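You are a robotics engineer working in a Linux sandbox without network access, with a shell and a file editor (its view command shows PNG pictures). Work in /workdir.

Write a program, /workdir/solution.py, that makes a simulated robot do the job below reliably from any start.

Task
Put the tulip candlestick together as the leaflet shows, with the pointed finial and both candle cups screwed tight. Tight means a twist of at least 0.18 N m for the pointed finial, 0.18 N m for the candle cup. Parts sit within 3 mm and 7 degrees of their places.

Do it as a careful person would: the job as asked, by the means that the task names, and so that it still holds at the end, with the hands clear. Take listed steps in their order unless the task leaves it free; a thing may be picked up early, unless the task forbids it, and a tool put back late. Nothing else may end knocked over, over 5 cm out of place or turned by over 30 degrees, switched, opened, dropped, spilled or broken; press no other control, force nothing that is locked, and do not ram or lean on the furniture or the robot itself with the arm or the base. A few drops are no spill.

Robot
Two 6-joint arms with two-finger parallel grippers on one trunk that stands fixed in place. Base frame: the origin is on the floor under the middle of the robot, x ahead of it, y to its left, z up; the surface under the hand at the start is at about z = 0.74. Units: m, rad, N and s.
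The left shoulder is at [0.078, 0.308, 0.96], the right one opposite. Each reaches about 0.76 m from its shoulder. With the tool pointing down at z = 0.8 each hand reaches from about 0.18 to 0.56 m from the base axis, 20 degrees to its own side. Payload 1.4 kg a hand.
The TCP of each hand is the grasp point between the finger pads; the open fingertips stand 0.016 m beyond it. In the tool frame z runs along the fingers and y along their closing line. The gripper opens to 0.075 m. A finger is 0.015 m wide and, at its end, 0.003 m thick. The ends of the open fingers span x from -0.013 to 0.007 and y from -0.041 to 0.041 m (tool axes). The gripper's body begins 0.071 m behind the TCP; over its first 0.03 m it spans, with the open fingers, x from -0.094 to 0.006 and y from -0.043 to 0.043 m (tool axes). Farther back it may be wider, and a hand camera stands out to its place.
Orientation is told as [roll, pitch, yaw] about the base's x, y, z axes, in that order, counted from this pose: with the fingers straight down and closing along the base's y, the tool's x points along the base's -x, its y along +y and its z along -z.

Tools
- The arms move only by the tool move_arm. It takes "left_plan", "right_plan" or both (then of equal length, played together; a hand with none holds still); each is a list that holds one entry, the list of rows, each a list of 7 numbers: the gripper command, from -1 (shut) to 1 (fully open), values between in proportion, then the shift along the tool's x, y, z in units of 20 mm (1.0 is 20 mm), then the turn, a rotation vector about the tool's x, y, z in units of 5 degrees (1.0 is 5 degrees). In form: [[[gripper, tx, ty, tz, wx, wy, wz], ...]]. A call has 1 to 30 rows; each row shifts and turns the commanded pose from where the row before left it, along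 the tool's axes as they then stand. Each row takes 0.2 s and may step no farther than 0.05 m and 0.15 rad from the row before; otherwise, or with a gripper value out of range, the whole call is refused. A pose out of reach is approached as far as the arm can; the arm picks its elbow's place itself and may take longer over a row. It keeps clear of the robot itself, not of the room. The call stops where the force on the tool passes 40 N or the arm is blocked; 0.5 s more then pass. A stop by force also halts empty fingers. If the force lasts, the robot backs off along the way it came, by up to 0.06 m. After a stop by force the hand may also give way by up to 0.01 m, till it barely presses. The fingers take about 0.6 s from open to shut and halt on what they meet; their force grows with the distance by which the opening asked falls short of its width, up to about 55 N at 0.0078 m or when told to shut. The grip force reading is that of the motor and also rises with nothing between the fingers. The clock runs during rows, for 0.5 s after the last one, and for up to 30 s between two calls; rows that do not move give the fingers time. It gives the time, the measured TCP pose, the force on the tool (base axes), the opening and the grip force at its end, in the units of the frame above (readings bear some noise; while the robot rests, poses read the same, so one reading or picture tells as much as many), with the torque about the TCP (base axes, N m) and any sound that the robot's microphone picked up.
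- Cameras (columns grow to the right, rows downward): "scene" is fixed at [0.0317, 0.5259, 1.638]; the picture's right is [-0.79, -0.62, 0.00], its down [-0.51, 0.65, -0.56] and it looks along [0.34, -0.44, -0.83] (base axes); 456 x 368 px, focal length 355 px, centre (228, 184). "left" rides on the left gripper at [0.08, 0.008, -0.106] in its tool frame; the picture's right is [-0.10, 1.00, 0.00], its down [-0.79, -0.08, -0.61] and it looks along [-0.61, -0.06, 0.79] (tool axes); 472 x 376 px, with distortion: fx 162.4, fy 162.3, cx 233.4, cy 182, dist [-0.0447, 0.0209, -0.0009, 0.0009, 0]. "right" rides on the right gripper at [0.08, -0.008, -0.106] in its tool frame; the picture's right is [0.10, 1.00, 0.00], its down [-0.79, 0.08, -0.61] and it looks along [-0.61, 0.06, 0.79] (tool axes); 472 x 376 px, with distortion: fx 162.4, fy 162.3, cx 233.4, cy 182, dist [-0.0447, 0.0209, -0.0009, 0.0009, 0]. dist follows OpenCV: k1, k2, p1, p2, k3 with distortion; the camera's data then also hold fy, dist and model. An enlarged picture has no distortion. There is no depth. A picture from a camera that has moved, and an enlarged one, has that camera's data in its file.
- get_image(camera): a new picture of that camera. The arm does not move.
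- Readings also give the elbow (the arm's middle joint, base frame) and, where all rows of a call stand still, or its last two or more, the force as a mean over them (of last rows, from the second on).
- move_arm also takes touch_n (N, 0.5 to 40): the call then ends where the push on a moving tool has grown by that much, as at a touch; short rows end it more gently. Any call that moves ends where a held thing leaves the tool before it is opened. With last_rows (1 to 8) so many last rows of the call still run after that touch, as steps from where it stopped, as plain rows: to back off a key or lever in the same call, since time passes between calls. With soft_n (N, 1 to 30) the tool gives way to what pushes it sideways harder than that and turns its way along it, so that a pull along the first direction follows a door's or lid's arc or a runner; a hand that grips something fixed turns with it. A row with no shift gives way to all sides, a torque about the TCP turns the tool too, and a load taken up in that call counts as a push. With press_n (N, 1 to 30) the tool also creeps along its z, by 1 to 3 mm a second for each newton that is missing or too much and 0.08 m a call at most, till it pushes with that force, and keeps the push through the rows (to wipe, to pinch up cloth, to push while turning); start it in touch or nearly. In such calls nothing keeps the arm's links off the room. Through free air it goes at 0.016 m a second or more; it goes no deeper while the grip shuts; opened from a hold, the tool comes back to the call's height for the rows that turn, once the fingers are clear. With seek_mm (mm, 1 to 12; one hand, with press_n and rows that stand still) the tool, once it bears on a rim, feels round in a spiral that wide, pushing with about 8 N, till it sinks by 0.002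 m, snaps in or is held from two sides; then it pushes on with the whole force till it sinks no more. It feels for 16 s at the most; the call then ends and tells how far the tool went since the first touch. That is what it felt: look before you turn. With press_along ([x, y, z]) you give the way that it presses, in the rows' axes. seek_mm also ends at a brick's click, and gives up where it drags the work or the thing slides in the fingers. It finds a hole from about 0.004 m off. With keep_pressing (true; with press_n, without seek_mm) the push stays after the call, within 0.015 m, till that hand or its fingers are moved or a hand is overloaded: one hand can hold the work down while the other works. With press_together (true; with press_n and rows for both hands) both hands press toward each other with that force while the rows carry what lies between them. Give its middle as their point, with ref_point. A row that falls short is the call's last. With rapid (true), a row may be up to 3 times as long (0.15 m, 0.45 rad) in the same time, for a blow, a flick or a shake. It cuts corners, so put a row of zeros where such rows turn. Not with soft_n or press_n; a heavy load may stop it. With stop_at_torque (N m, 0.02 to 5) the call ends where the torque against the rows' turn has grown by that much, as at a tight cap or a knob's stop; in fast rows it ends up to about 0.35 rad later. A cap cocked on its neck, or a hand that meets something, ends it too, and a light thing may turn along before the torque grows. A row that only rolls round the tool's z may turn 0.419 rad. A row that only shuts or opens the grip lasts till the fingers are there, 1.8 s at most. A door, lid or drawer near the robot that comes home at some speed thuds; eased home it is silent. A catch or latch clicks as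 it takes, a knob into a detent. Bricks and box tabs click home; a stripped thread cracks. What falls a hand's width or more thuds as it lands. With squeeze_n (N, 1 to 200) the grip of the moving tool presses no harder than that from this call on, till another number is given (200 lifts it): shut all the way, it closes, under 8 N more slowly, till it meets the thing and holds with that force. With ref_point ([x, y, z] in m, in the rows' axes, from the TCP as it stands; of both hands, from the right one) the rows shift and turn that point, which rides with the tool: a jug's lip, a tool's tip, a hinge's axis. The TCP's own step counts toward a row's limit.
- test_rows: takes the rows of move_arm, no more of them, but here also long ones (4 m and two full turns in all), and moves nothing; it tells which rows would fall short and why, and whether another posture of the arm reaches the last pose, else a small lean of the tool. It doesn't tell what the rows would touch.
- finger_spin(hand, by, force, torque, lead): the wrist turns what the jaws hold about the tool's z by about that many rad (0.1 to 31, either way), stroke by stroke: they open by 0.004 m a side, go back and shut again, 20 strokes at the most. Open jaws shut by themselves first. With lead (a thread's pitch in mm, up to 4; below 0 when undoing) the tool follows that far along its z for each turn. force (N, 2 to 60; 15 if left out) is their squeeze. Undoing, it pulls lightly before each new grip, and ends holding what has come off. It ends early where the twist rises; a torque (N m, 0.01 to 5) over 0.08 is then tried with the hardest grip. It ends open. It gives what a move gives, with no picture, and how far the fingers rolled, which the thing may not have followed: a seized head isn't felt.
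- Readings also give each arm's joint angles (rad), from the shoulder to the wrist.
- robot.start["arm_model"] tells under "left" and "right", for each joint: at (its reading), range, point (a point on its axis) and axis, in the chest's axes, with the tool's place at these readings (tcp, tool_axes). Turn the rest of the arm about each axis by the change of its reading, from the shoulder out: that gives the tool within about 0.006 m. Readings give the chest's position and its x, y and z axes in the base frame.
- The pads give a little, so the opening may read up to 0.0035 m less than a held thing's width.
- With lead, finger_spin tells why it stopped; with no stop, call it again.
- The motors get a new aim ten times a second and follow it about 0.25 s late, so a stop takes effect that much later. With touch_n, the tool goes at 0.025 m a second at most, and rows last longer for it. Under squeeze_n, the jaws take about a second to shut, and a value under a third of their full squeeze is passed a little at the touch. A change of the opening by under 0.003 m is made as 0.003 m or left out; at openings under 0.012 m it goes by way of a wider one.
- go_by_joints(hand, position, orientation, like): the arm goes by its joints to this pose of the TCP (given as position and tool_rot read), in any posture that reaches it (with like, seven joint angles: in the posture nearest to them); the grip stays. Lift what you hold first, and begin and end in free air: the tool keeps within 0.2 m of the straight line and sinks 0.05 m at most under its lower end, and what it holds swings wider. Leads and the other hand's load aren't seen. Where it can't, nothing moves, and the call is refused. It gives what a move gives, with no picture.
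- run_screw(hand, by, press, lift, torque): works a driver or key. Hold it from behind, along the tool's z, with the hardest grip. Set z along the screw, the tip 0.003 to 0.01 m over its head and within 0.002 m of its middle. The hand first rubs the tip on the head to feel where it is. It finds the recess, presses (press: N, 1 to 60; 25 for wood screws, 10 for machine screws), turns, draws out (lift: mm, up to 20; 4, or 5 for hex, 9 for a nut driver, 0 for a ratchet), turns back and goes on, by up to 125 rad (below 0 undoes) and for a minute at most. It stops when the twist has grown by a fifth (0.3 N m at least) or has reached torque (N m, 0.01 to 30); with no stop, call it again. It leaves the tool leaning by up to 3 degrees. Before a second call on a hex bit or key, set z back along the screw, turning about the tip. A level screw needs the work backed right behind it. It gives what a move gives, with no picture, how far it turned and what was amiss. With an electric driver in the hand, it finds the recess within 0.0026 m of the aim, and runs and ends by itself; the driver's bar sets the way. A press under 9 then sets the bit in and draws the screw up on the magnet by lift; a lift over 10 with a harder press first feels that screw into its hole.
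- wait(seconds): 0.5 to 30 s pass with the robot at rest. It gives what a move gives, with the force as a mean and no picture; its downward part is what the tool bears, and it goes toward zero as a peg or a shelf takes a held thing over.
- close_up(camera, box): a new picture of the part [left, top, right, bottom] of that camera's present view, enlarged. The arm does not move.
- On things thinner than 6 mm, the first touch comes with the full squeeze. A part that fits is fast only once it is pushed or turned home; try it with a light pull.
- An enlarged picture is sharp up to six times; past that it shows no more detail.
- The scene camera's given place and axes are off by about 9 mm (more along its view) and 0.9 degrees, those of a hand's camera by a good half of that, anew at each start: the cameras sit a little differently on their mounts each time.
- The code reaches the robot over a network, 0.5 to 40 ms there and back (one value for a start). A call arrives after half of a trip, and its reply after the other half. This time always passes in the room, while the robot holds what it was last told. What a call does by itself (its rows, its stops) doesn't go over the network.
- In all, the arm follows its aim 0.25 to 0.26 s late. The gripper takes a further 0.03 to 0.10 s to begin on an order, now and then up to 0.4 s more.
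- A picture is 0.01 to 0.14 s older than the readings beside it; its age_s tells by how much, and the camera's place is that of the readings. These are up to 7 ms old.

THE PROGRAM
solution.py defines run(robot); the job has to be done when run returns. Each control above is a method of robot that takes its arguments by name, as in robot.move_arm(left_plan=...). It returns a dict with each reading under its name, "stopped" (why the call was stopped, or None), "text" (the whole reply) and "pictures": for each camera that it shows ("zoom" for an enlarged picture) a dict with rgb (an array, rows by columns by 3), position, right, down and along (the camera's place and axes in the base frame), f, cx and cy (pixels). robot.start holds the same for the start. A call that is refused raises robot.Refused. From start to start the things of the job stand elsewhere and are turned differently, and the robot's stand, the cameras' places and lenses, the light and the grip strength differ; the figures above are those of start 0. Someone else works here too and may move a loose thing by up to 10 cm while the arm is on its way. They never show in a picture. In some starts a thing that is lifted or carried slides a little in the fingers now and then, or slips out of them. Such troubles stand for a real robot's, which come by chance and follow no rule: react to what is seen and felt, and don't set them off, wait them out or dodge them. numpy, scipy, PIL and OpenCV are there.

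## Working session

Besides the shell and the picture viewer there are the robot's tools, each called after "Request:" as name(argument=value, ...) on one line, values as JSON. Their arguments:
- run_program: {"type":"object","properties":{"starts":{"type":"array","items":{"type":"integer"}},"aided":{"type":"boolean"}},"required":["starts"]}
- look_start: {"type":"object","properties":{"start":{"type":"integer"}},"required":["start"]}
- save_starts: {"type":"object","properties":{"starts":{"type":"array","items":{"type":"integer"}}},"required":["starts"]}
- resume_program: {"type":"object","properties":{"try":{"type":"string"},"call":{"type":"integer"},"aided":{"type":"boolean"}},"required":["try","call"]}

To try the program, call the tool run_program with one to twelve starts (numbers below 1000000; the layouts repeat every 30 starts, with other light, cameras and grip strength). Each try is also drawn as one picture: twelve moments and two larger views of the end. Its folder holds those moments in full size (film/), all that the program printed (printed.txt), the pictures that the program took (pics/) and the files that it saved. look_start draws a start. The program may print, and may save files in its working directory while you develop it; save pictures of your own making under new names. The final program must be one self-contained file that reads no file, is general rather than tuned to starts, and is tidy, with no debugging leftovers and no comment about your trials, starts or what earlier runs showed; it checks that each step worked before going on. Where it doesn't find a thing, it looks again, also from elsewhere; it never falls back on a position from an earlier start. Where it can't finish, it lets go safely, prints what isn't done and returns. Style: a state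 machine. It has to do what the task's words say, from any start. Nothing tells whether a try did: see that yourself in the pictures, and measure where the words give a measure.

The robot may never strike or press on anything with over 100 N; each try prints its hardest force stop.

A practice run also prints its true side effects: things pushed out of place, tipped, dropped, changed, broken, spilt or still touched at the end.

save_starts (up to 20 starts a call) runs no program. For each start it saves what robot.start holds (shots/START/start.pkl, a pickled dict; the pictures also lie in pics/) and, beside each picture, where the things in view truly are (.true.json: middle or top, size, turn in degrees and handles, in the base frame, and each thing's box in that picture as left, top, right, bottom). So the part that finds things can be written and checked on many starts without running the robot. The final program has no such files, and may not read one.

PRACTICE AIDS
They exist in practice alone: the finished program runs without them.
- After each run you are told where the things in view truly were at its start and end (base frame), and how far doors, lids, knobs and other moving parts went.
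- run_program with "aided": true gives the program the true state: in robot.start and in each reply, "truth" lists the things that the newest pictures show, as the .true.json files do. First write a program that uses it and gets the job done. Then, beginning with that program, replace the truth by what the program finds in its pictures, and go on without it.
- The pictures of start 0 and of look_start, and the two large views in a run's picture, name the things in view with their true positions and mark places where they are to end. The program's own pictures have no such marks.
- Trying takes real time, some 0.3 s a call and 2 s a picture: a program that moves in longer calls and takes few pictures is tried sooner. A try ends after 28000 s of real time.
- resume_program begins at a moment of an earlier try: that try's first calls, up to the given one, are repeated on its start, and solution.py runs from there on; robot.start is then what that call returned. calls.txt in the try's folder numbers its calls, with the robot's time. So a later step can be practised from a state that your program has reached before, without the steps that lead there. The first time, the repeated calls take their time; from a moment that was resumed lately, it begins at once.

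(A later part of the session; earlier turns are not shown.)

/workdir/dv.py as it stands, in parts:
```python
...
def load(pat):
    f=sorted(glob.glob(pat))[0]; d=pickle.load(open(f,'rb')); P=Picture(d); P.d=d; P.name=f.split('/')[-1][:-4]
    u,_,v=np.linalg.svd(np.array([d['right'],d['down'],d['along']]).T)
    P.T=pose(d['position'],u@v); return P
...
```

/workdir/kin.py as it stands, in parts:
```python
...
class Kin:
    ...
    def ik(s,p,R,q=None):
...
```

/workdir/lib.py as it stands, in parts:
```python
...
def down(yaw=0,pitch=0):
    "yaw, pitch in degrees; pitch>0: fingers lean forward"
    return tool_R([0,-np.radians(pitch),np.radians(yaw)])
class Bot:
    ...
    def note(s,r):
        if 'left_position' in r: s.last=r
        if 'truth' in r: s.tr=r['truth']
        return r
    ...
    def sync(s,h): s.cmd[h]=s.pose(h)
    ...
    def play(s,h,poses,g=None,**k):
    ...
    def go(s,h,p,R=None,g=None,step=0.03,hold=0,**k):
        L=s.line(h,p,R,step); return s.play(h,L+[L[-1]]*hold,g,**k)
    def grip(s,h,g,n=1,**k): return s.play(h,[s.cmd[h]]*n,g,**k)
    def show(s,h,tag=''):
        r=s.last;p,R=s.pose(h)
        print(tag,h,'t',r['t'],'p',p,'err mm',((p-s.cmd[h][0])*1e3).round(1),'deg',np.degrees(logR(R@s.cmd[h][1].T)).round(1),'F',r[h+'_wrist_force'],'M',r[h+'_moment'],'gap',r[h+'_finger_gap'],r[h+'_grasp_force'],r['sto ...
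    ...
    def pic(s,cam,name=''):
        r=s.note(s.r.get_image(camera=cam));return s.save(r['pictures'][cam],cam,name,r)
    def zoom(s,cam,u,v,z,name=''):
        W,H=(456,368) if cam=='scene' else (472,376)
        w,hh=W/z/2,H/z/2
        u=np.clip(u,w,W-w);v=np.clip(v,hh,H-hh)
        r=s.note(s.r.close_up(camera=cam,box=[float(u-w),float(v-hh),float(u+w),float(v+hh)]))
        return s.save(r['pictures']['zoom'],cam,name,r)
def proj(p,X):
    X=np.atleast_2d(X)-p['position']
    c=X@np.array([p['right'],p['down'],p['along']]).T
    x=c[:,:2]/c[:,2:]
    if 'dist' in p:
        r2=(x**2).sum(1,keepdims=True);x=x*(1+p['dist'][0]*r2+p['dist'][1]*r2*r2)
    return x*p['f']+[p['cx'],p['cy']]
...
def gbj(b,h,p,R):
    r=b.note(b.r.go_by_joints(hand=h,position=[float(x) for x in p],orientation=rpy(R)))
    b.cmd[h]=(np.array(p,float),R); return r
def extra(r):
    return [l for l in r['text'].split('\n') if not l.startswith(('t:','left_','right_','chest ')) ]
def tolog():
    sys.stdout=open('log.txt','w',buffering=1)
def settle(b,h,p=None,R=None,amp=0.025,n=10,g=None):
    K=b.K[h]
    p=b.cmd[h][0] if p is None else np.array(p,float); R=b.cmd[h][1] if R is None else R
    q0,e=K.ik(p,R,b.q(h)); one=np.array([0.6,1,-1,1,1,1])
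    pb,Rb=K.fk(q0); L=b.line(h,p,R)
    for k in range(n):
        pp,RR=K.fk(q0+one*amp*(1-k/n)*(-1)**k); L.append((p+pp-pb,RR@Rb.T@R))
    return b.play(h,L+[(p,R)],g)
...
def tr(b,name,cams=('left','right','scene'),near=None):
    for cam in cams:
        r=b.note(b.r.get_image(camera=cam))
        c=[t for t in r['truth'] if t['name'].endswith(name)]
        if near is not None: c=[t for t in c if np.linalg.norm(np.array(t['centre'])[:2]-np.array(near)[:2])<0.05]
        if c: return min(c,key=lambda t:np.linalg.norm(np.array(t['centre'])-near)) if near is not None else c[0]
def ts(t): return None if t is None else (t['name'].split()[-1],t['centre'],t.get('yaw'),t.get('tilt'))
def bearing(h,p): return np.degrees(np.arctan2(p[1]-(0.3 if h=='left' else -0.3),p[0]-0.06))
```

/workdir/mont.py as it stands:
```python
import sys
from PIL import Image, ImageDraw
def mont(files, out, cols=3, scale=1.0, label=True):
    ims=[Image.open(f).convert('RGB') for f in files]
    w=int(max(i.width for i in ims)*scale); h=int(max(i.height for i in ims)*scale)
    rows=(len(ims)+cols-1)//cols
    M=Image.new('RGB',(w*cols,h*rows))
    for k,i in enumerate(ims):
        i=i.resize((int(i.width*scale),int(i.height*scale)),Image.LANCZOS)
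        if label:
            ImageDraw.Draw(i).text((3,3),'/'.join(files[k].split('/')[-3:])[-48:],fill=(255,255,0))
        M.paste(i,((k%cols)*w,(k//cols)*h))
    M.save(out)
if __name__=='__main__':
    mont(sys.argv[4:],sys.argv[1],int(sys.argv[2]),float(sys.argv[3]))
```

```bash
cd /workdir; cat > solution.py <<'EOF'
import sys; sys.path.insert(0,'/workdir')
from lib import *
def pick(b,h,name,R,dz,near=None,sq=25):
    t=tr(b,name,('scene',h),near); c=np.array(t['centre']); p=c+[0,0,dz]
    b.g[h]=1
    gbj(b,h,[p[0],p[1],0.9],R); b.go(h,p+[0,0,0.03]); b.go(h,p,step=0.015); settle(b,h)
    b.grip(h,-1,squeeze_n=sq); b.show(h,'grip '+name)
    b.go(h,[p[0],p[1],0.92],step=0.02,hold=1); b.show(h,'up')
def align(b,h,name,goal,n=4):
    for i in range(n):
        t=tr(b,name,(h,)); e=np.array(goal)-t['centre']; print('  align',ts(t),(e*1e3).round(1)); b.show(h,'   ')
        if np.abs(e[:2]).max()<0.0006 and abs(e[2])<0.003: break
        settle(b,h,b.cmd[h][0]+e)
def lower(b,h,name,d,step=0.004,**k):
    b.go(h,b.cmd[h][0]-[0,0,d],step=step,hold=2,**k); b.show(h,'low'); print('    ',ts(tr(b,name,(h,))),ts(tr(b,'foot',(h,))))
def release(b,h,name):
    b.grip(h,1); b.go(h,[*b.cmd[h][0][:2],0.94]); print('rel',ts(tr(b,name,(h,'scene'))),ts(tr(b,'foot',(h,'scene'))))
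def run(robot):
    tolog()
    b=Bot(robot); h='left'
    F=np.array([0.354,0.023,0.74])
    for name,H,z0,dz in (('ball',0.042,0.026,0.002),('collar',0.024,0.068,0.005)):
        c=tr(b,name,('scene',h))['centre']
        pick(b,h,name,down(bearing(h,c)),dz)
        R=down(bearing(h,F)); b.go(h,F+[0,0,0.12+0.015+H/2+dz+0.01],R); settle(b,h)
        align(b,h,name,F+[0,0,0.126+H/2]); b.pic(h,name)
        for k in range(3): lower(b,h,name,0.012)
        lower(b,h,name,0.126-z0-0.036+0.002,step=0.008); b.pic(h,name)
        release(b,h,name)
    name='arm'; t=tr(b,name,('scene',h)); print(ts(t)); f=tr(b,'foot',(h,'scene'))
    pick(b,h,name,down(t['yaw']),-0.007,sq=40)
    R=down(f['yaw']); b.go(h,F+[0,0,0.16],R); settle(b,h)
    align(b,h,name,F+[0,0,0.126+0.018]); b.pic(h,name)
    for k in range(4): lower(b,h,name,0.009,step=0.003)
    b.pic(h,name)
    release(b,h,name)
EOF
```

```text
(no output)
```

Request:
resume_program(try="010_start0", call=25, aided=true)

```text
start 0: the program ran to its end; ended at 142 s after 108 calls; force stops 1, the hardest at 40 N; side effects: none; picture: runs/011_start0/film.png
truly, at the start (base frame, m): candlestick foot middle [0.457, 0.036, 0.8], turned -79.0 degrees; red glass ball middle [0.263, 0.465, 0.767], turned -86.0 degrees; brass collar middle [0.269, 0.386, 0.758], turned -86.0 degrees; candlestick arm middle [0.39, 0.297, 0.764], turned 4.0 degrees; drip dish middle [0.453, 0.479, 0.754], turned -86.0 degrees; short candle middle [0.373, -0.2, 0.778], turned -89.0 degrees; tulip shade middle [0.478, -0.198, 0.792], turned -89.0 degrees; drip dish middle [0.489, 0.397, 0.754], turned -86.0 degrees; short candle middle [0.375, -0.311, 0.778], turned -89.0 degrees; tulip shade middle [0.48, -0.31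, 0.792], turned -89.0 degrees; pointed finial middle [0.354, 0.392, 0.768], turned -86.0 degrees; candle cup middle [0.283, -0.201, 0.766], turned -89.0 degrees; candle cup middle [0.285, -0.313, 0.766], turned -89.0 degrees; right candlestick tray middle [0.394, -0.255, 0.747], turned -89.0 degrees; left candlestick tray middle [0.384, 0.385, 0.747], turned -86.0 degrees; yellow t-shirt middle [0.401, -0.559, 0.773], its own corners (two of the hem, then the upper outer ends) [[0.337, -0.554, 0.741], [0.375, -0.564, 0.741], [0.426, -0.652, 0.741], [0.351, -0.48, 0.741]], the middle of its top edge [0.498, -0.575, 0.741], 22% lying open
truly, at the end (base frame, m): candlestick foot middle [0.354, 0.023, 0.8], turned -78.0 degrees; red glass ball middle [0.355, 0.023, 0.789], turned -164.0 degrees; brass collar middle [0.355, 0.023, 0.822], turned -152.0 degrees; candlestick arm middle [0.354, 0.022, 0.852], turned -80.0 degrees; drip dish middle [0.453, 0.478, 0.754], turned -86.0 degrees; short candle middle [0.373, -0.2, 0.778], turned -89.0 degrees; tulip shade middle [0.478, -0.198, 0.792], turned -89.0 degrees; drip dish middle [0.489, 0.397, 0.754], turned -86.0 degrees; short candle middle [0.375, -0.311, 0.778], turned -89.0 degrees; tulip shade middle [0.48, -0.31, 0.792], turned -89.0 degrees; pointed finial middle [0.354, 0.392, 0.768], turned -86.0 degrees; candle cup middle [0.283, -0.201, 0.766], turned -89.0 degrees; candle cup middle [0.285, -0.313, 0.766], turned -89.0 degrees; right candlestick tray middle [0.394, -0.255, 0.747], turned -89.0 degrees; yellow t-shirt middle [0.401, -0.559, 0.773], its own corners (two of the hem, then the upper outer ends) [[0.337, -0.554, 0.741], [0.375, -0.564, 0.741], [0.426, -0.652, 0.741], [0.351, -0.48, 0.741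]], the middle of its top edge [0.498, -0.575, 0.741], 22% lying open; left candlestick tray middle [0.384, 0.385, 0.747], turned -86.0 degrees
```

```bash
cd /workdir; cat runs/011_start0/log.txt; python3 mont.py tmp/a.png 3 1 runs/011_start0/v*.png
```

```text
grip ball left t 35.2 p [0.2612 0.4642 0.7683] err mm [-1.8 -0.8 -0.7] deg [-0.   0.4 -0. ] F [-0.7, -0.4, 0.6] M [0.01, -0.02, 0.03] gap 0.0511 26.7 
up left t 37.5 p [0.2624 0.464  0.9136] err mm [-0.6 -1.  -6.4] deg [-0.4  0.8  0.1] F [-0.1, 0.1, -2.1] M [0.03, 0.0, 0.05] gap 0.0511 26.1 
  align ('ball', [0.358, 0.021, 0.9], -166.0, 3) [ -4.   2. -13.]
    left t 44.1 p [0.354  0.0229 0.903 ] err mm [ 0.  -0.1 -5. ] deg [ 0.3  0.3 -0.1] F [0.7, -1.3, -1.3] M [0.03, 0.0, 0.0] gap 0.0508 25.0 
  align ('ball', [0.353, 0.024, 0.886], -166.0, 3) [ 1. -1.  1.]
    left t 47.0 p [0.349  0.0251 0.8888] err mm [-1.   0.1 -6.2] deg [ 0.4  0.4 -0.1] F [0.2, -1.5, -1.9] M [0.01, -0.03, 0.01] gap 0.0508 25.7 
  align ('ball', [0.355, 0.023, 0.888], -166.0, 3) [-1.  0. -1.]
    left t 50.0 p [0.3512 0.0239 0.8913] err mm [ 0.2 -0.1 -4.7] deg [ 0.3  0.1 -0.1] F [-0.7, 0.2, -2.0] M [0.0, 0.01, -0.02] gap 0.0508 25.4 
  align ('ball', [0.354, 0.022, 0.888], -166.0, 3) [ 0.  1. -1.]
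    left t 52.9 p [0.35   0.0236 0.8907] err mm [ 0.  -0.4 -4.3] deg [ 0.1  0.1 -0.1] F [-1.0, 0.5, -2.1] M [-0.02, 0.04, 0.02] gap 0.0508 24.9 
low left t 57.7 p [0.3502 0.024  0.8823] err mm [ 0.2 -1.   0.3] deg [ 0.   0.  -0.1] F [1.8, -1.3, -1.2] M [0.02, 0.04, 0.02] gap 0.0508 25.3 
     ('ball', [0.354, 0.023, 0.879], -166.0, 3) ('foot', [0.354, 0.023, 0.8], -78.0, 0)
low left t 59.4 p [0.3501 0.0243 0.8723] err mm [ 0.1 -0.7  2.3] deg [-0.2 -0.2 -0. ] F [-1.0, -0.5, -0.6] M [0.0, 0.01, -0.01] gap 0.0508 24.9 
     ('ball', [0.354, 0.023, 0.87], -166.0, 3) ('foot', [0.354, 0.023, 0.8], -78.0, 0)
low left t 61.1 p [0.3508 0.0237 0.8621] err mm [ 0.8 -1.3  4.1] deg [-0.3 -0.3 -0. ] F [0.9, 0.0, -0.9] M [0.03, 0.05, -0.01] gap 0.0508 24.8 
     ('ball', [0.354, 0.023, 0.86], -166.0, 3) ('foot', [0.354, 0.023, 0.8], -78.0, 0)
STOP left stopped in row 11 (left hand): the force on the tool passed its limit at 40 N (the readings are from after the stop); the commanded pose is now the measured one
low left t 63.7 p [0.3497 0.0222 0.7981] err mm [0. 0. 0.] deg [0. 0. 0.] F [0.3, -1.1, 0.8] M [0.03, 0.03, 0.03] gap 0.0511 25.3 stopped in row 11 (left hand): the force on the tool passed its limit at 40 N (the readings are from after the stop); the commanded pose is now the measured one
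     ('ball', [0.354, 0.023, 0.796], -166.0, 2) ('foot', [0.354, 0.023, 0.8], -78.0, 0)
rel ('ball', [0.355, 0.023, 0.789], -164.0, 0) ('foot', [0.354, 0.023, 0.8], -78.0, 0)
grip collar left t 76.1 p [0.2683 0.3857 0.7631] err mm [-0.7 -0.3  0.1] deg [ 0.   0.1 -0.1] F [-0.7, 0.3, -0.1] M [0.02, -0.02, -0.01] gap 0.0302 21.9 
up left t 78.4 p [0.2676 0.3855 0.9141] err mm [-1.4 -0.5 -5.9] deg [-0.2  0.8  0. ] F [0.0, 0.7, -1.3] M [-0.02, -0.01, 0.03] gap 0.0302 22.1 
  align ('collar', [0.356, 0.024, 0.892], -153.0, 1) [ -2.  -1. -14.]
    left t 84.4 p [0.3538 0.0231 0.8991] err mm [-0.2  0.1 -2.9] deg [ 0.3  0.1 -0.1] F [1.3, -1.0, -0.3] M [0.0, 0.02, -0.02] gap 0.0302 22.6 
  align ('collar', [0.354, 0.022, 0.877], -153.0, 1) [0. 1. 1.]
    left t 87.3 p [0.3519 0.0218 0.8846] err mm [-0.1 -0.2 -3.4] deg [ 0.1 -0.   0.2] F [0.3, -1.1, -0.6] M [-0.01, -0.01, 0.03] gap 0.0302 21.7 
  align ('collar', [0.354, 0.024, 0.877], -153.0, 1) [ 0. -1.  1.]
    left t 90.2 p [0.3516 0.0231 0.8846] err mm [-0.4  0.1 -4.4] deg [ 0.2  0.4 -0.1] F [0.3, -0.3, -0.3] M [-0.01, 0.01, -0.03] gap 0.0302 21.6 
  align ('collar', [0.354, 0.023, 0.879], -154.0, 1) [ 0.  0. -1.]
    left t 93.2 p [0.3516 0.0222 0.8869] err mm [-0.4  0.2 -3.1] deg [ 0.4  0.2 -0.1] F [0.4, -1.1, -1.5] M [0.01, 0.0, -0.03] gap 0.0302 22.0 
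low left t 95.0 p [0.3528 0.021  0.8793] err mm [ 0.8 -1.   1.3] deg [-0.  -0.2 -0.1] F [-0.2, -1.5, 0.2] M [-0.02, 0.01, -0.02] gap 0.0302 22.1 
     ('collar', [0.355, 0.022, 0.872], -154.0, 1) ('foot', [0.354, 0.023, 0.8], -78.0, 0)
low left t 96.8 p [0.3528 0.0206 0.8696] err mm [ 0.8 -1.4  3.6] deg [-0.3 -0.5 -0.1] F [0.5, 0.2, -0.4] M [0.05, 0.0, -0.01] gap 0.0302 22.0 
     ('collar', [0.355, 0.022, 0.863], -154.0, 1) ('foot', [0.354, 0.023, 0.8], -78.0, 0)
low left t 98.5 p [0.3522 0.0212 0.8575] err mm [ 0.2 -0.8  3.5] deg [-0.2 -0.4 -0.1] F [0.2, 0.6, -0.5] M [0.03, 0.05, -0.02] gap 0.0302 21.4 
     ('collar', [0.354, 0.022, 0.851], -154.0, 1) ('foot', [0.354, 0.023, 0.8], -78.0, 0)
low left t 100.2 p [0.3525 0.0212 0.8345] err mm [ 0.5 -0.8  4.5] deg [-0.2 -0.4 -0.1] F [0.8, 0.0, -0.3] M [0.02, 0.04, 0.01] gap 0.0302 21.1 
     ('collar', [0.355, 0.022, 0.828], -154.0, 1) ('foot', [0.354, 0.023, 0.8], -78.0, 0)
rel ('collar', [0.355, 0.023, 0.822], -152.0, 0) ('foot', [0.354, 0.023, 0.8], -78.0, 0)
('arm', [0.39, 0.297, 0.764], 4.0, 0)
grip arm left t 112.0 p [0.3912 0.2984 0.7609] err mm [1.2 1.4 3.9] deg [ 0.5 -0.4 -0.1] F [-1.9, 0.8, 3.7] M [-0.04, -0.03, 0.01] gap 0.0281 32.8 
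up left t 114.5 p [0.3886 0.2986 0.9071] err mm [ -1.4   1.6 -12.9] deg [ 0.4  1.1 -0.1] F [-0.1, -0.4, -4.0] M [0.02, -0.02, 0.01] gap 0.0281 32.7 
  align ('arm', [0.355, 0.024, 0.891], -80.0, 1) [-1. -1. -7.]
    left t 120.4 p [0.3527 0.0235 0.8917] err mm [-1.3  0.5 -8.3] deg [0.3 0.6 0.1] F [0.3, -0.5, -4.2] M [-0.03, 0.04, 0.03] gap 0.0281 32.7 
  align ('arm', [0.354, 0.022, 0.884], -80.0, 1) [0. 1. 0.]
    left t 123.3 p [0.3516 0.0216 0.8841] err mm [-1.4 -0.4 -8.9] deg [0.2 0.9 0. ] F [-0.6, 0.0, -3.0] M [-0.02, 0.0, -0.02] gap 0.0281 33.3 
  align ('arm', [0.353, 0.023, 0.881], -80.0, 2) [1. 0. 3.]
    left t 126.2 p [0.3513 0.023  0.8816] err mm [ -1.7  -0.  -11.4] deg [0.5 1.  0. ] F [-1.1, -0.2, -3.6] M [-0.02, 0.01, -0.02] gap 0.0281 33.4 
  align ('arm', [0.355, 0.024, 0.886], -80.0, 2) [-1. -1. -2.]
    left t 129.2 p [0.3527 0.0236 0.8859] err mm [ -1.3   0.6 -10.1] deg [0.5 0.9 0.1] F [0.1, -0.1, -3.6] M [-0.02, 0.03, 0.02] gap 0.0281 32.9 
low left t 133.9 p [0.3522 0.0214 0.8789] err mm [-0.8 -0.6 -6.1] deg [0.1 0.6 0. ] F [0.2, -0.2, -2.0] M [0.01, 0.02, 0.0] gap 0.0281 33.0 
     ('arm', [0.354, 0.022, 0.879], -80.0, 1) ('foot', [0.354, 0.023, 0.8], -78.0, 0)
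low left t 135.7 p [0.3521 0.0216 0.8721] err mm [-0.9 -0.4 -3.9] deg [0.  0.4 0. ] F [0.3, -0.3, -2.3] M [-0.02, 0.0, 0.01] gap 0.0281 32.7 
     ('arm', [0.354, 0.022, 0.872], -80.0, 1) ('foot', [0.354, 0.023, 0.8], -78.0, 0)
low left t 137.4 p [0.3524 0.0211 0.8663] err mm [-0.6 -0.9 -0.7] deg [-0.3  0.1  0. ] F [-0.5, -0.2, -2.3] M [0.0, 0.01, 0.0] gap 0.0281 33.2 
     ('arm', [0.354, 0.022, 0.866], -80.0, 1) ('foot', [0.354, 0.023, 0.8], -78.0, 0)
low left t 139.1 p [0.3524 0.0213 0.8572] err mm [-0.6 -0.7 -0.8] deg [-0.2  0.2  0. ] F [0.7, 0.3, -2.6] M [0.03, 0.07, 0.01] gap 0.0281 32.3 
     ('arm', [0.354, 0.022, 0.857], -80.0, 1) ('foot', [0.354, 0.023, 0.8], -78.0, 0)
rel ('arm', [0.354, 0.022, 0.852], -80.0, 0) ('foot', [0.354, 0.023, 0.8], -78.0, 0)
```

View /workdir/tmp/a.png

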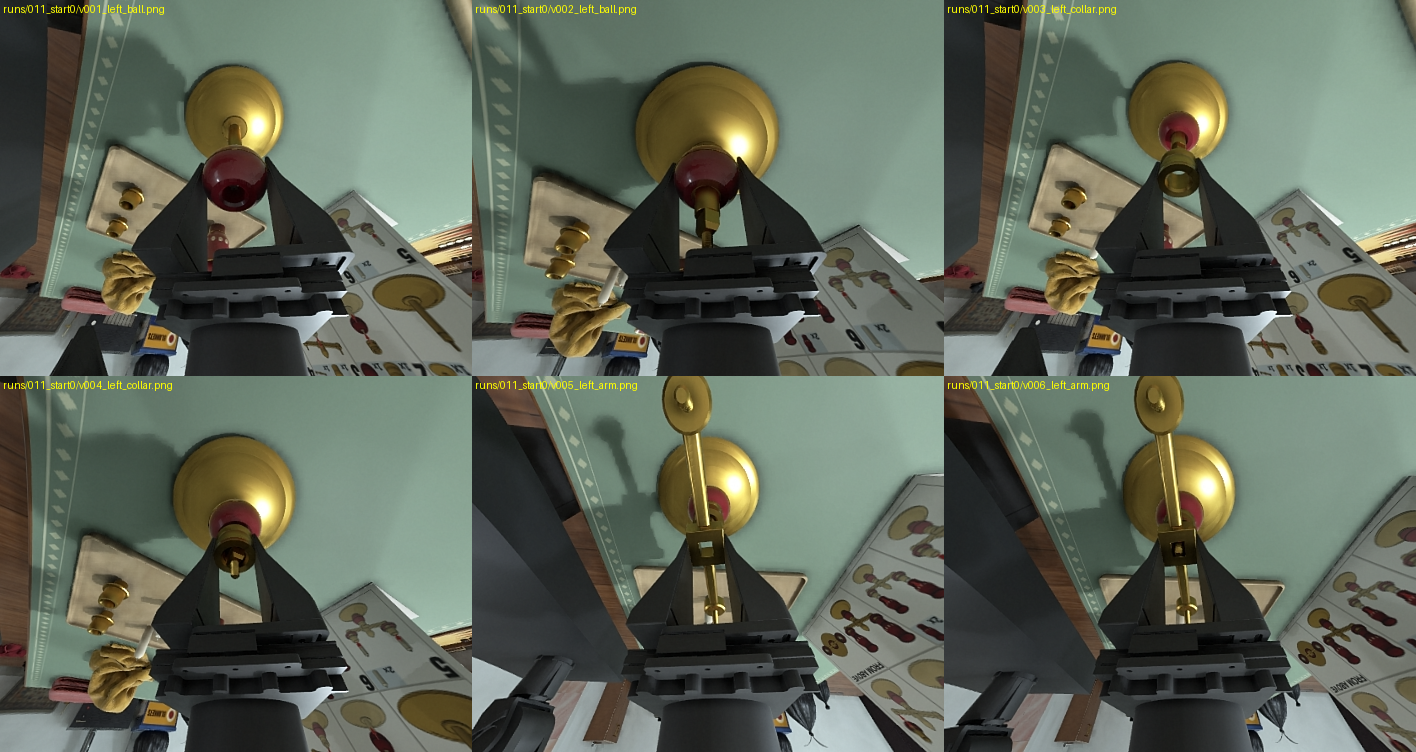

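```bash
cd /workdir; python3 - <<'EOF'
s=open('solution.py').read()
i=s.index('def run(robot)')
open('exp.py','w').write(s[:i])
open('solution.py','w').write('''import sys; sys.path.insert(0,'/workdir')
from exp import *
def run(robot):
    tolog()
    b=Bot(robot); h='left'
    F=np.array([0.354,0.023,0.74])
    name,H,dz='finial',0.044,0.002
    c=tr(b,name,('scene',h))['centre']
    pick(b,h,name,down(bearing(h,c)),dz)
    R=down(bearing(h,F)); b.go(h,F+[0,0,0.12+0.015+H/2+dz+0.01],R); settle(b,h)
    align(b,h,name,F+[0,0,0.125+H/2]); b.pic(h,name)
    gbj(b,'right',[0.31,-0.08,0.88],down(60,45)); P=b.pic('right'); u,v=proj(P,F+[0,0,0.125])[0]; b.zoom('right',u,v,4,'side')
    for k in range(4): lower(b,h,name,0.004,step=0.002)
    b.zoom('right',u,v,4,'side')
    for k in range(3):
        r=b.note(robot.finger_spin(hand=h,by=12,force=15,torque=0.25,lead=1.0)); print(extra(r)); b.sync(h); b.show(h,'spin'); print(ts(tr(b,name,(h,))),ts(tr(b,'foot',(h,))))
        b.zoom('right',u,v,4,'side')
''')
EOF
```

```text
(no output)
```

Request:
resume_program(try="011_start0", call=108, aided=true)

```text
start 0: the program crashed; ended at 142 s after 20 calls; force stops 0; side effects: none; picture: runs/012_start0/film.png
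truly, at the start (base frame, m): candlestick foot middle [0.457, 0.036, 0.8], turned -79.0 degrees; red glass ball middle [0.263, 0.465, 0.767], turned -86.0 degrees; brass collar middle [0.269, 0.386, 0.758], turned -86.0 degrees; candlestick arm middle [0.39, 0.297, 0.764], turned 4.0 degrees; drip dish middle [0.453, 0.479, 0.754], turned -86.0 degrees; short candle middle [0.373, -0.2, 0.778], turned -89.0 degrees; tulip shade middle [0.478, -0.198, 0.792], turned -89.0 degrees; drip dish middle [0.489, 0.397, 0.754], turned -86.0 degrees; short candle middle [0.375, -0.311, 0.778], turned -89.0 degrees; tulip shade middle [0.48, -0.31, 0.792], turned -89.0 degrees; pointed finial middle [0.354, 0.392, 0.768], turned -86.0 degrees; candle cup middle [0.283, -0.201, 0.766], turned -89.0 degrees; candle cup middle [0.285, -0.313, 0.766], turned -89.0 degrees; right candlestick tray middle [0.394, -0.255, 0.747], turned -89.0 degrees; left candlestick tray middle [0.384, 0.385, 0.747], turned -86.0 degrees; yellow t-shirt middle [0.401, -0.559, 0.773], its own corners (two of the hem, then the upper outer ends) [[0.337, -0.554, 0.741], [0.375, -0.564, 0.741], [0.426, -0.652, 0.741], [0.351, -0.48, 0.741]], the middle of its top edge [0.498, -0.575, 0.741], 22% lying open
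truly, at the end (base frame, m): candlestick foot middle [0.354, 0.023, 0.8], turned -78.0 degrees; red glass ball middle [0.354, 0.023, 0.789], turned -168.0 degrees; brass collar middle [0.355, 0.023, 0.822], turned -153.0 degrees; candlestick arm middle [0.341, 0.43, 0.76], turned 18.0 degrees; drip dish middle [0.455, 0.481, 0.754], turned -86.0 degrees; short candle middle [0.373, -0.2, 0.778], turned -89.0 degrees; tulip shade middle [0.478, -0.198, 0.792], turned -89.0 degrees; drip dish middle [0.489, 0.397, 0.754], turned -86.0 degrees; short candle middle [0.375, -0.311, 0.778], turned -89.0 degrees; tulip shade middle [0.48, -0.31, 0.792], turned -89.0 degrees; pointed finial middle [0.356, 0.392, 0.768], turned -85.0 degrees; candle cup middle [0.283, -0.201, 0.766], turned -89.0 degrees; candle cup middle [0.285, -0.313, 0.766], turned -89.0 degrees; right candlestick tray middle [0.394, -0.255, 0.747], turned -89.0 degrees; yellow t-shirt middle [0.401, -0.559, 0.773], its own corners (two of the hem, then the upper outer ends) [[0.337, -0.554, 0.741], [0.375, -0.564, 0.741], [0.426, -0.652, 0.741], [0.351, -0.48, 0.741]], the middle of its top edge [0.498, -0.575, 0.741], 22% lying open; candlestick leaflet middle [0.737, -0.132, 0.873], turned -86.0 degrees
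Traceback (most recent call last):
  File "solution.py", line 12, in run
    gbj(b,'right',[0.31,-0.08,0.88],down(60,45)); P=b.pic('right'); u,v=proj(P,F+[0,0,0.125])[0]; b.zoom('right',u,v,4,'side')
    ~~~^^^^^^^^^^^^^^^^^^^^^^^^^^^^^^^^^^^^^^^^^
  File "/workdir/lib.py", line 78, in gbj
    r=b.note(b.r.go_by_joints(hand=h,position=[float(x) for x in p],orientation=rpy(R)))
             ~~~~~~~~~~~~~~~~^^^^^^^^^^^^^^^^^^^^^^^^^^^^^^^^^^^^^^^^^^^^^^^^^^^^^^^^^^
Refused: it found no way there; nothing moved
```

```bash
cd /workdir; tail -3 runs/011_start0/calls.txt; python3 - <<'EOF'
import pickle,numpy as np
from lib import *
st=pickle.load(open('shots/0/start.pkl','rb')); K=Kin(st,'right')
for p,y,pi in (([0.31,-0.08,0.88],60,45),([0.31,-0.08,0.88],45,45),([0.33,-0.09,0.87],80,45),([0.354,-0.06,0.87],90,50)):
    print(K.ik(np.array(p),down(y,pi)),K.rng.T)
EOF
```

```text
131 141.6 s move_arm
132 141.6 s get_image
133 141.6 s get_image
(array([ 0.6117, -0.1046,  2.4991,  0.0108,  1.2676, -0.3182]), np.float64(6.463786911921531e-07)) [[-2.5831 -1.5359  0.0349 -1.5359  0.0349 -2.0595]
 [ 3.0194  2.0595  3.0543  1.5359  3.1067  2.0595]]
(array([ 0.699 , -0.1328,  2.5344, -0.0435,  1.5095, -0.0615]), np.float64(1.8131688061692122e-06)) [[-2.5831 -1.5359  0.0349 -1.5359  0.0349 -2.0595]
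 [ 3.0194  2.0595  3.0543  1.5359  3.1067  2.0595]]
(array([ 0.4551,  0.0654,  2.3384,  0.2059,  0.9623, -0.7709]), np.float64(2.2993822251857624e-07)) [[-2.5831 -1.5359  0.0349 -1.5359  0.0349 -2.0595]
 [ 3.0194  2.0595  3.0543  1.5359  3.1067  2.0595]]
(array([ 0.4468,  0.2389,  2.1608,  0.2666,  0.808 , -0.9307]), np.float64(5.16391799010795e-07)) [[-2.5831 -1.5359  0.0349 -1.5359  0.0349 -2.0595]
 [ 3.0194  2.0595  3.0543  1.5359  3.1067  2.0595]]
```

```bash
cd /workdir; python3 - <<'EOF'
s=open('solution.py').read()
s=s.replace("gbj(b,'right',[0.31,-0.08,0.88],down(60,45));","""
    for p,y,pi in (([0.31,-0.08,0.88],60,45),([0.31,-0.11,0.88],60,45),([0.3,-0.14,0.9],60,45),([0.3,-0.18,0.92],60,45)):
        try: gbj(b,'right',p,down(y,pi)); print('ok',p); break
        except Exception as e: print(p,e)
   """)
open('solution.py','w').write(s)
EOF
```

```text
(no output)
```

Request:
resume_program(try="011_start0", call=133, aided=true)

```text
start 0: the program ran to its end; ended at 320 s after 47 calls; force stops 0; side effects: laleh finial is still touched; picture: runs/013_start0/film.png
truly, at the start (base frame, m): candlestick foot middle [0.457, 0.036, 0.8], turned -79.0 degrees; red glass ball middle [0.263, 0.465, 0.767], turned -86.0 degrees; brass collar middle [0.269, 0.386, 0.758], turned -86.0 degrees; candlestick arm middle [0.39, 0.297, 0.764], turned 4.0 degrees; drip dish middle [0.453, 0.479, 0.754], turned -86.0 degrees; short candle middle [0.373, -0.2, 0.778], turned -89.0 degrees; tulip shade middle [0.478, -0.198, 0.792], turned -89.0 degrees; drip dish middle [0.489, 0.397, 0.754], turned -86.0 degrees; short candle middle [0.375, -0.311, 0.778], turned -89.0 degrees; tulip shade middle [0.48, -0.31, 0.792], turned -89.0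 degrees; pointed finial middle [0.354, 0.392, 0.768], turned -86.0 degrees; candle cup middle [0.283, -0.201, 0.766], turned -89.0 degrees; candle cup middle [0.285, -0.313, 0.766], turned -89.0 degrees; right candlestick tray middle [0.394, -0.255, 0.747], turned -89.0 degrees; left candlestick tray middle [0.384, 0.385, 0.747], turned -86.0 degrees; yellow t-shirt middle [0.401, -0.559, 0.773], its own corners (two of the hem, then the upper outer ends) [[0.337, -0.554, 0.741], [0.375, -0.564, 0.741], [0.426, -0.652, 0.741], [0.351, -0.48, 0.741]], the middle of its top edge [0.498, -0.575, 0.741], 22% lying open
truly, at the end (base frame, m): candlestick foot middle [0.352, 0.022, 0.8], turned -68.0 degrees; red glass ball middle [0.353, 0.023, 0.789], turned -158.0 degrees; brass collar middle [0.353, 0.023, 0.822], turned -145.0 degrees; candlestick arm middle [0.352, 0.022, 0.852], turned -73.0 degrees; drip dish middle [0.453, 0.478, 0.754], turned -86.0 degrees; short candle middle [0.373, -0.2, 0.778], turned -89.0 degrees; tulip shade middle [0.478, -0.198, 0.792], turned -89.0 degrees; drip dish middle [0.489, 0.397, 0.754], turned -86.0 degrees; short candle middle [0.375, -0.311, 0.778], turned -89.0 degrees; tulip shade middle [0.48, -0.31, 0.792], turned -89.0 degrees; pointed finial middle [0.352, 0.022, 0.875], turned -34.0 degrees; candle cup middle [0.283, -0.201, 0.766], turned -89.0 degrees; candle cup middle [0.285, -0.313, 0.766], turned -89.0 degrees; right candlestick tray middle [0.394, -0.255, 0.747], turned -89.0 degrees; left candlestick tray middle [0.384, 0.385, 0.747], turned -86.0 degrees; candlestick leaflet middle [0.737, -0.132, 0.873], turned -86.0 degrees
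```

```bash
cd /workdir; cat runs/013_start0/log.txt; tail -25 runs/013_start0/calls.txt | tr '\n' ';'; python3 mont.py tmp/a.png 4 0.9 runs/013_start0/v*.png
```

```text
grip finial left t 152.0 p [0.3538 0.3919 0.7697] err mm [-0.2 -0.1 -0.3] deg [ 0.2  0.1 -0.2] F [0.0, 0.3, 0.4] M [-0.03, 0.0, 0.02] gap 0.0288 22.2 
up left t 154.3 p [0.3534 0.3916 0.912 ] err mm [-0.6 -0.4 -8. ] deg [-0.1  1.1 -0.1] F [-0.9, -0.4, -2.1] M [0.0, -0.02, 0.0] gap 0.0288 21.7 
  align ('finial', [0.355, 0.024, 0.903], -147.0, 1) [ -1.  -1. -16.]
    left t 160.3 p [0.3532 0.0229 0.9067] err mm [-0.8 -0.1 -2.3] deg [ 0.3  0.3 -0.1] F [0.5, -0.2, 0.0] M [0.04, 0.01, 0.01] gap 0.0288 21.9 
  align ('finial', [0.355, 0.022, 0.885], -146.0, 1) [-1.  1.  2.]
    left t 163.3 p [0.3524 0.0209 0.8895] err mm [-0.6 -1.1 -3.5] deg [ 0.1  0.1 -0.1] F [1.9, -1.0, 0.5] M [0.01, -0.01, 0.01] gap 0.0288 21.1 
  align ('finial', [0.353, 0.023, 0.886], -146.0, 1) [1. 0. 1.]
    left t 166.2 p [0.351  0.0226 0.8905] err mm [-1.  -0.4 -4.5] deg [ 0.4  0.4 -0. ] F [1.6, -1.9, 0.0] M [0.03, 0.01, 0.01] gap 0.0288 21.2 
  align ('finial', [0.354, 0.023, 0.89], -147.0, 1) [ 0.  0. -3.]
    left t 169.1 p [0.3521 0.0228 0.8938] err mm [-0.9 -0.2 -2.2] deg [ 0.3  0.3 -0.1] F [1.4, -0.2, -0.7] M [-0.01, 0.05, 0.02] gap 0.0288 21.5 
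ok [0.31, -0.08, 0.88]
low left t 175.2 p [0.3525 0.022  0.8905] err mm [-0.5 -1.   1.5] deg [ 0.  0. -0.] F [0.9, 1.1, -1.1] M [0.0, -0.01, 0.03] gap 0.0288 21.9 
     ('finial', [0.355, 0.023, 0.887], -146.0, 1) ('foot', [0.354, 0.023, 0.8], -78.0, 0)
low left t 176.7 p [0.3527 0.0223 0.8876] err mm [-0.3 -0.7  2.6] deg [ 0.  0. -0.] F [0.0, -1.2, 0.0] M [0.0, 0.02, -0.01] gap 0.0288 21.8 
     ('finial', [0.355, 0.023, 0.884], -146.0, 1) ('foot', [0.354, 0.023, 0.8], -78.0, 0)
low left t 178.2 p [0.3525 0.0222 0.8842] err mm [-0.5 -0.8  3.2] deg [-0.1 -0.1 -0. ] F [1.2, -0.5, -0.3] M [0.05, -0.01, 0.02] gap 0.0288 21.5 
     ('finial', [0.354, 0.023, 0.88], -146.0, 0) ('foot', [0.354, 0.023, 0.8], -78.0, 0)
low left t 179.8 p [0.3523 0.0218 0.8801] err mm [-0.7 -1.2  3.1] deg [-0.3  0.  -0. ] F [1.3, -1.2, -0.4] M [0.03, -0.03, 0.04] gap 0.0288 21.4 
     ('finial', [0.354, 0.023, 0.876], -146.0, 0) ('foot', [0.354, 0.023, 0.8], -78.0, 0)
['fingers rolled: 1.03', 'strokes: 2', 'stopped: the twist at the wrist rose to the torque asked for']
spin left t 224.5 p [0.3513 0.0213 0.8665] err mm [0. 0. 0.] deg [0. 0. 0.] F [0.2, 0.3, -0.1] M [0.03, 0.02, 0.02] gap 0.0749 0.1 the twist at the wrist rose to the torque asked for
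('finial', [0.354, 0.023, 0.876], 133.0, 0) ('foot', [0.354, 0.023, 0.8], -78.0, 0)
['fingers rolled: 2.653', 'strokes: 3']
spin left t 313.6 p [0.348  0.0258 0.8661] err mm [0. 0. 0.] deg [0. 0. 0.] F [0.3, 0.3, 0.7] M [-0.01, -0.03, 0.01] gap 0.0749 0.1 
('finial', [0.352, 0.022, 0.875], -33.0, 0) ('foot', [0.352, 0.022, 0.8], -68.0, 0)
['fingers rolled: 0.0', 'strokes: 0', 'stopped: the wrist has no room to roll']
spin left t 320.3 p [0.3494 0.0231 0.8664] err mm [0. 0. 0.] deg [0. 0. 0.] F [1.6, -2.8, 1.7] M [0.02, 0.02, 0.01] gap 0.0274 11.1 the wrist has no room to roll
('finial', [0.352, 0.022, 0.875], -34.0, 0) ('foot', [0.352, 0.022, 0.8], -68.0, 0)
156 175.2 s move_arm;157 175.2 s get_image;158 175.2 s get_image;159 176.7 s move_arm;160 176.7 s get_image;161 176.7 s get_image;162 178.2 s move_arm;163 178.2 s get_image;164 178.2 s get_image;165 179.8 s move_arm;166 179.8 s get_image;167 179.8 s get_image;168 179.8 s close_up;169 224.5 s finger_spin;170 224.5 s get_image;171 224.5 s get_image;172 224.5 s close_up;173 313.6 s finger_spin;174 313.6 s get_image;175 313.6 s get_image;176 313.6 s close_up;177 320.3 s finger_spin;178 320.3 s get_image;179 320.3 s get_image;180 320.3 s close_up;
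```

View /workdir/tmp/a.png

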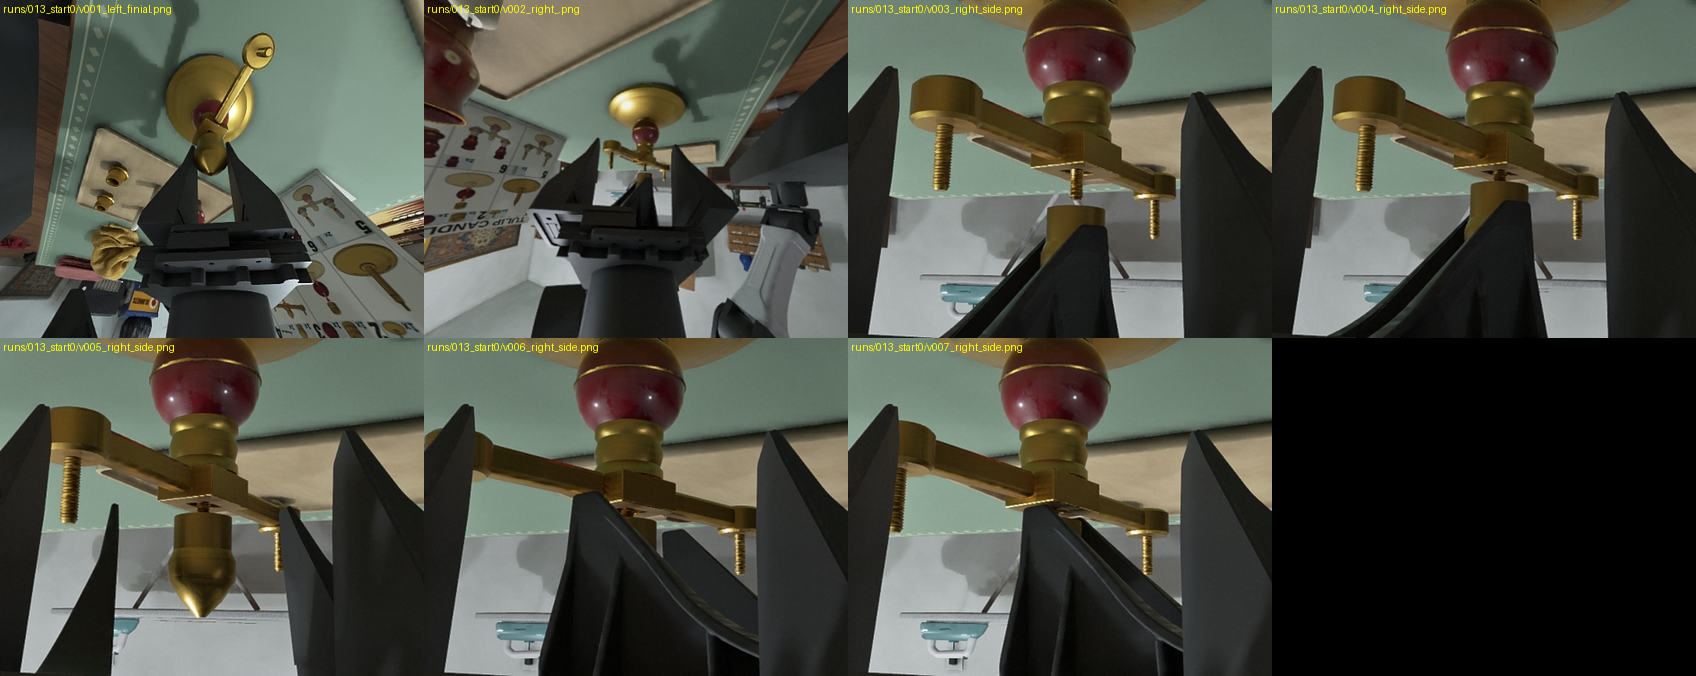

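```bash
cd /workdir; cat > solution.py <<'EOF'
import sys; sys.path.insert(0,'/workdir')
from exp import *
def yawR(a): return down(a)
def roll(b,h,p,a0,a1,g,rate=10,**k):
    n=int(np.ceil(abs(a1-a0)/rate)); return b.play(h,[(p,down(a)) for a in np.linspace(a0,a1,n+1)[1:]],g,**k)
def run(robot):
    tolog()
    b=Bot(robot); h='left'
    F=np.array([0.354,0.023,0.74]); B=bearing(h,F); name='finial'
    p=np.array([0.353,0.023,0.877]); b.cmd[h]=(p,down(B)); b.g[h]=-1
    P=b.pic('right'); u,v=proj(P,F+[0,0,0.125])[0]
    p=p+[0,0,0.001]
    a=B
    for k in range(14):
        b.grip(h,gap(0.05)); roll(b,h,p,a,B+90,gap(0.05),rate=8); settle(b,h,amp=0.015,n=6)
        b.grip(h,-1,squeeze_n=25); b.show(h,'grip'); a=B+90
        for j in range(3):
            r=roll(b,h,p,a,a-60,-1,rate=8); a-=60; b.show(h,'   '); 
            if len(extra(r)): print(extra(r))
        t=tr(b,name,(h,'right')); print(k,t,ts(tr(b,'foot',(h,'right'))))
        if k%3==0: b.zoom('right',u,v,4,'side')
        p[2]=t['centre'][2]+0.002
        if abs(b.last[h+'_moment'][2])>0.4: break
    b.grip(h,1); b.go(h,p+[0,0,0.05]); b.zoom('right',u,v,4,'side')
EOF
```

```text
(no output)
```

Request:
resume_program(try="013_start0", call=168, aided=true)

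```text
start 0: the program ran to its end; ended at 410 s after 135 calls; force stops 0; side effects: none; picture: runs/014_start0/film.png
truly, at the start (base frame, m): candlestick foot middle [0.457, 0.036, 0.8], turned -79.0 degrees; red glass ball middle [0.263, 0.465, 0.767], turned -86.0 degrees; brass collar middle [0.269, 0.386, 0.758], turned -86.0 degrees; candlestick arm middle [0.39, 0.297, 0.764], turned 4.0 degrees; drip dish middle [0.453, 0.479, 0.754], turned -86.0 degrees; short candle middle [0.373, -0.2, 0.778], turned -89.0 degrees; tulip shade middle [0.478, -0.198, 0.792], turned -89.0 degrees; drip dish middle [0.489, 0.397, 0.754], turned -86.0 degrees; short candle middle [0.375, -0.311, 0.778], turned -89.0 degrees; tulip shade middle [0.48, -0.31, 0.792], turned -89.0 degrees; pointed finial middle [0.354, 0.392, 0.768], turned -86.0 degrees; candle cup middle [0.283, -0.201, 0.766], turned -89.0 degrees; candle cup middle [0.285, -0.313, 0.766], turned -89.0 degrees; right candlestick tray middle [0.394, -0.255, 0.747], turned -89.0 degrees; left candlestick tray middle [0.384, 0.385, 0.747], turned -86.0 degrees; yellow t-shirt middle [0.401, -0.559, 0.773], its own corners (two of the hem, then the upper outer ends) [[0.337, -0.554, 0.741], [0.375, -0.564, 0.741], [0.426, -0.652, 0.741], [0.351, -0.48, 0.741]], the middle of its top edge [0.498, -0.575, 0.741], 22% lying open
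truly, at the end (base frame, m): candlestick foot middle [0.354, 0.023, 0.8], turned -78.0 degrees; red glass ball middle [0.355, 0.023, 0.789], turned -168.0 degrees; brass collar middle [0.355, 0.023, 0.822], turned -153.0 degrees; candlestick arm middle [0.354, 0.023, 0.852], turned -80.0 degrees; drip dish middle [0.453, 0.478, 0.754], turned -86.0 degrees; short candle middle [0.373, -0.2, 0.778], turned -89.0 degrees; tulip shade middle [0.478, -0.198, 0.792], turned -89.0 degrees; drip dish middle [0.489, 0.397, 0.754], turned -86.0 degrees; short candle middle [0.375, -0.311, 0.778], turned -89.0 degrees; tulip shade middle [0.48, -0.31, 0.792], turned -89.0 degrees; pointed finial middle [0.354, 0.023, 0.87], turned -166.0 degrees; right candlestick tray middle [0.394, -0.255, 0.747], turned -89.0 degrees; left candlestick tray middle [0.384, 0.385, 0.747], turned -86.0 degrees; candlestick leaflet middle [0.737, -0.132, 0.873], turned -86.0 degrees
```

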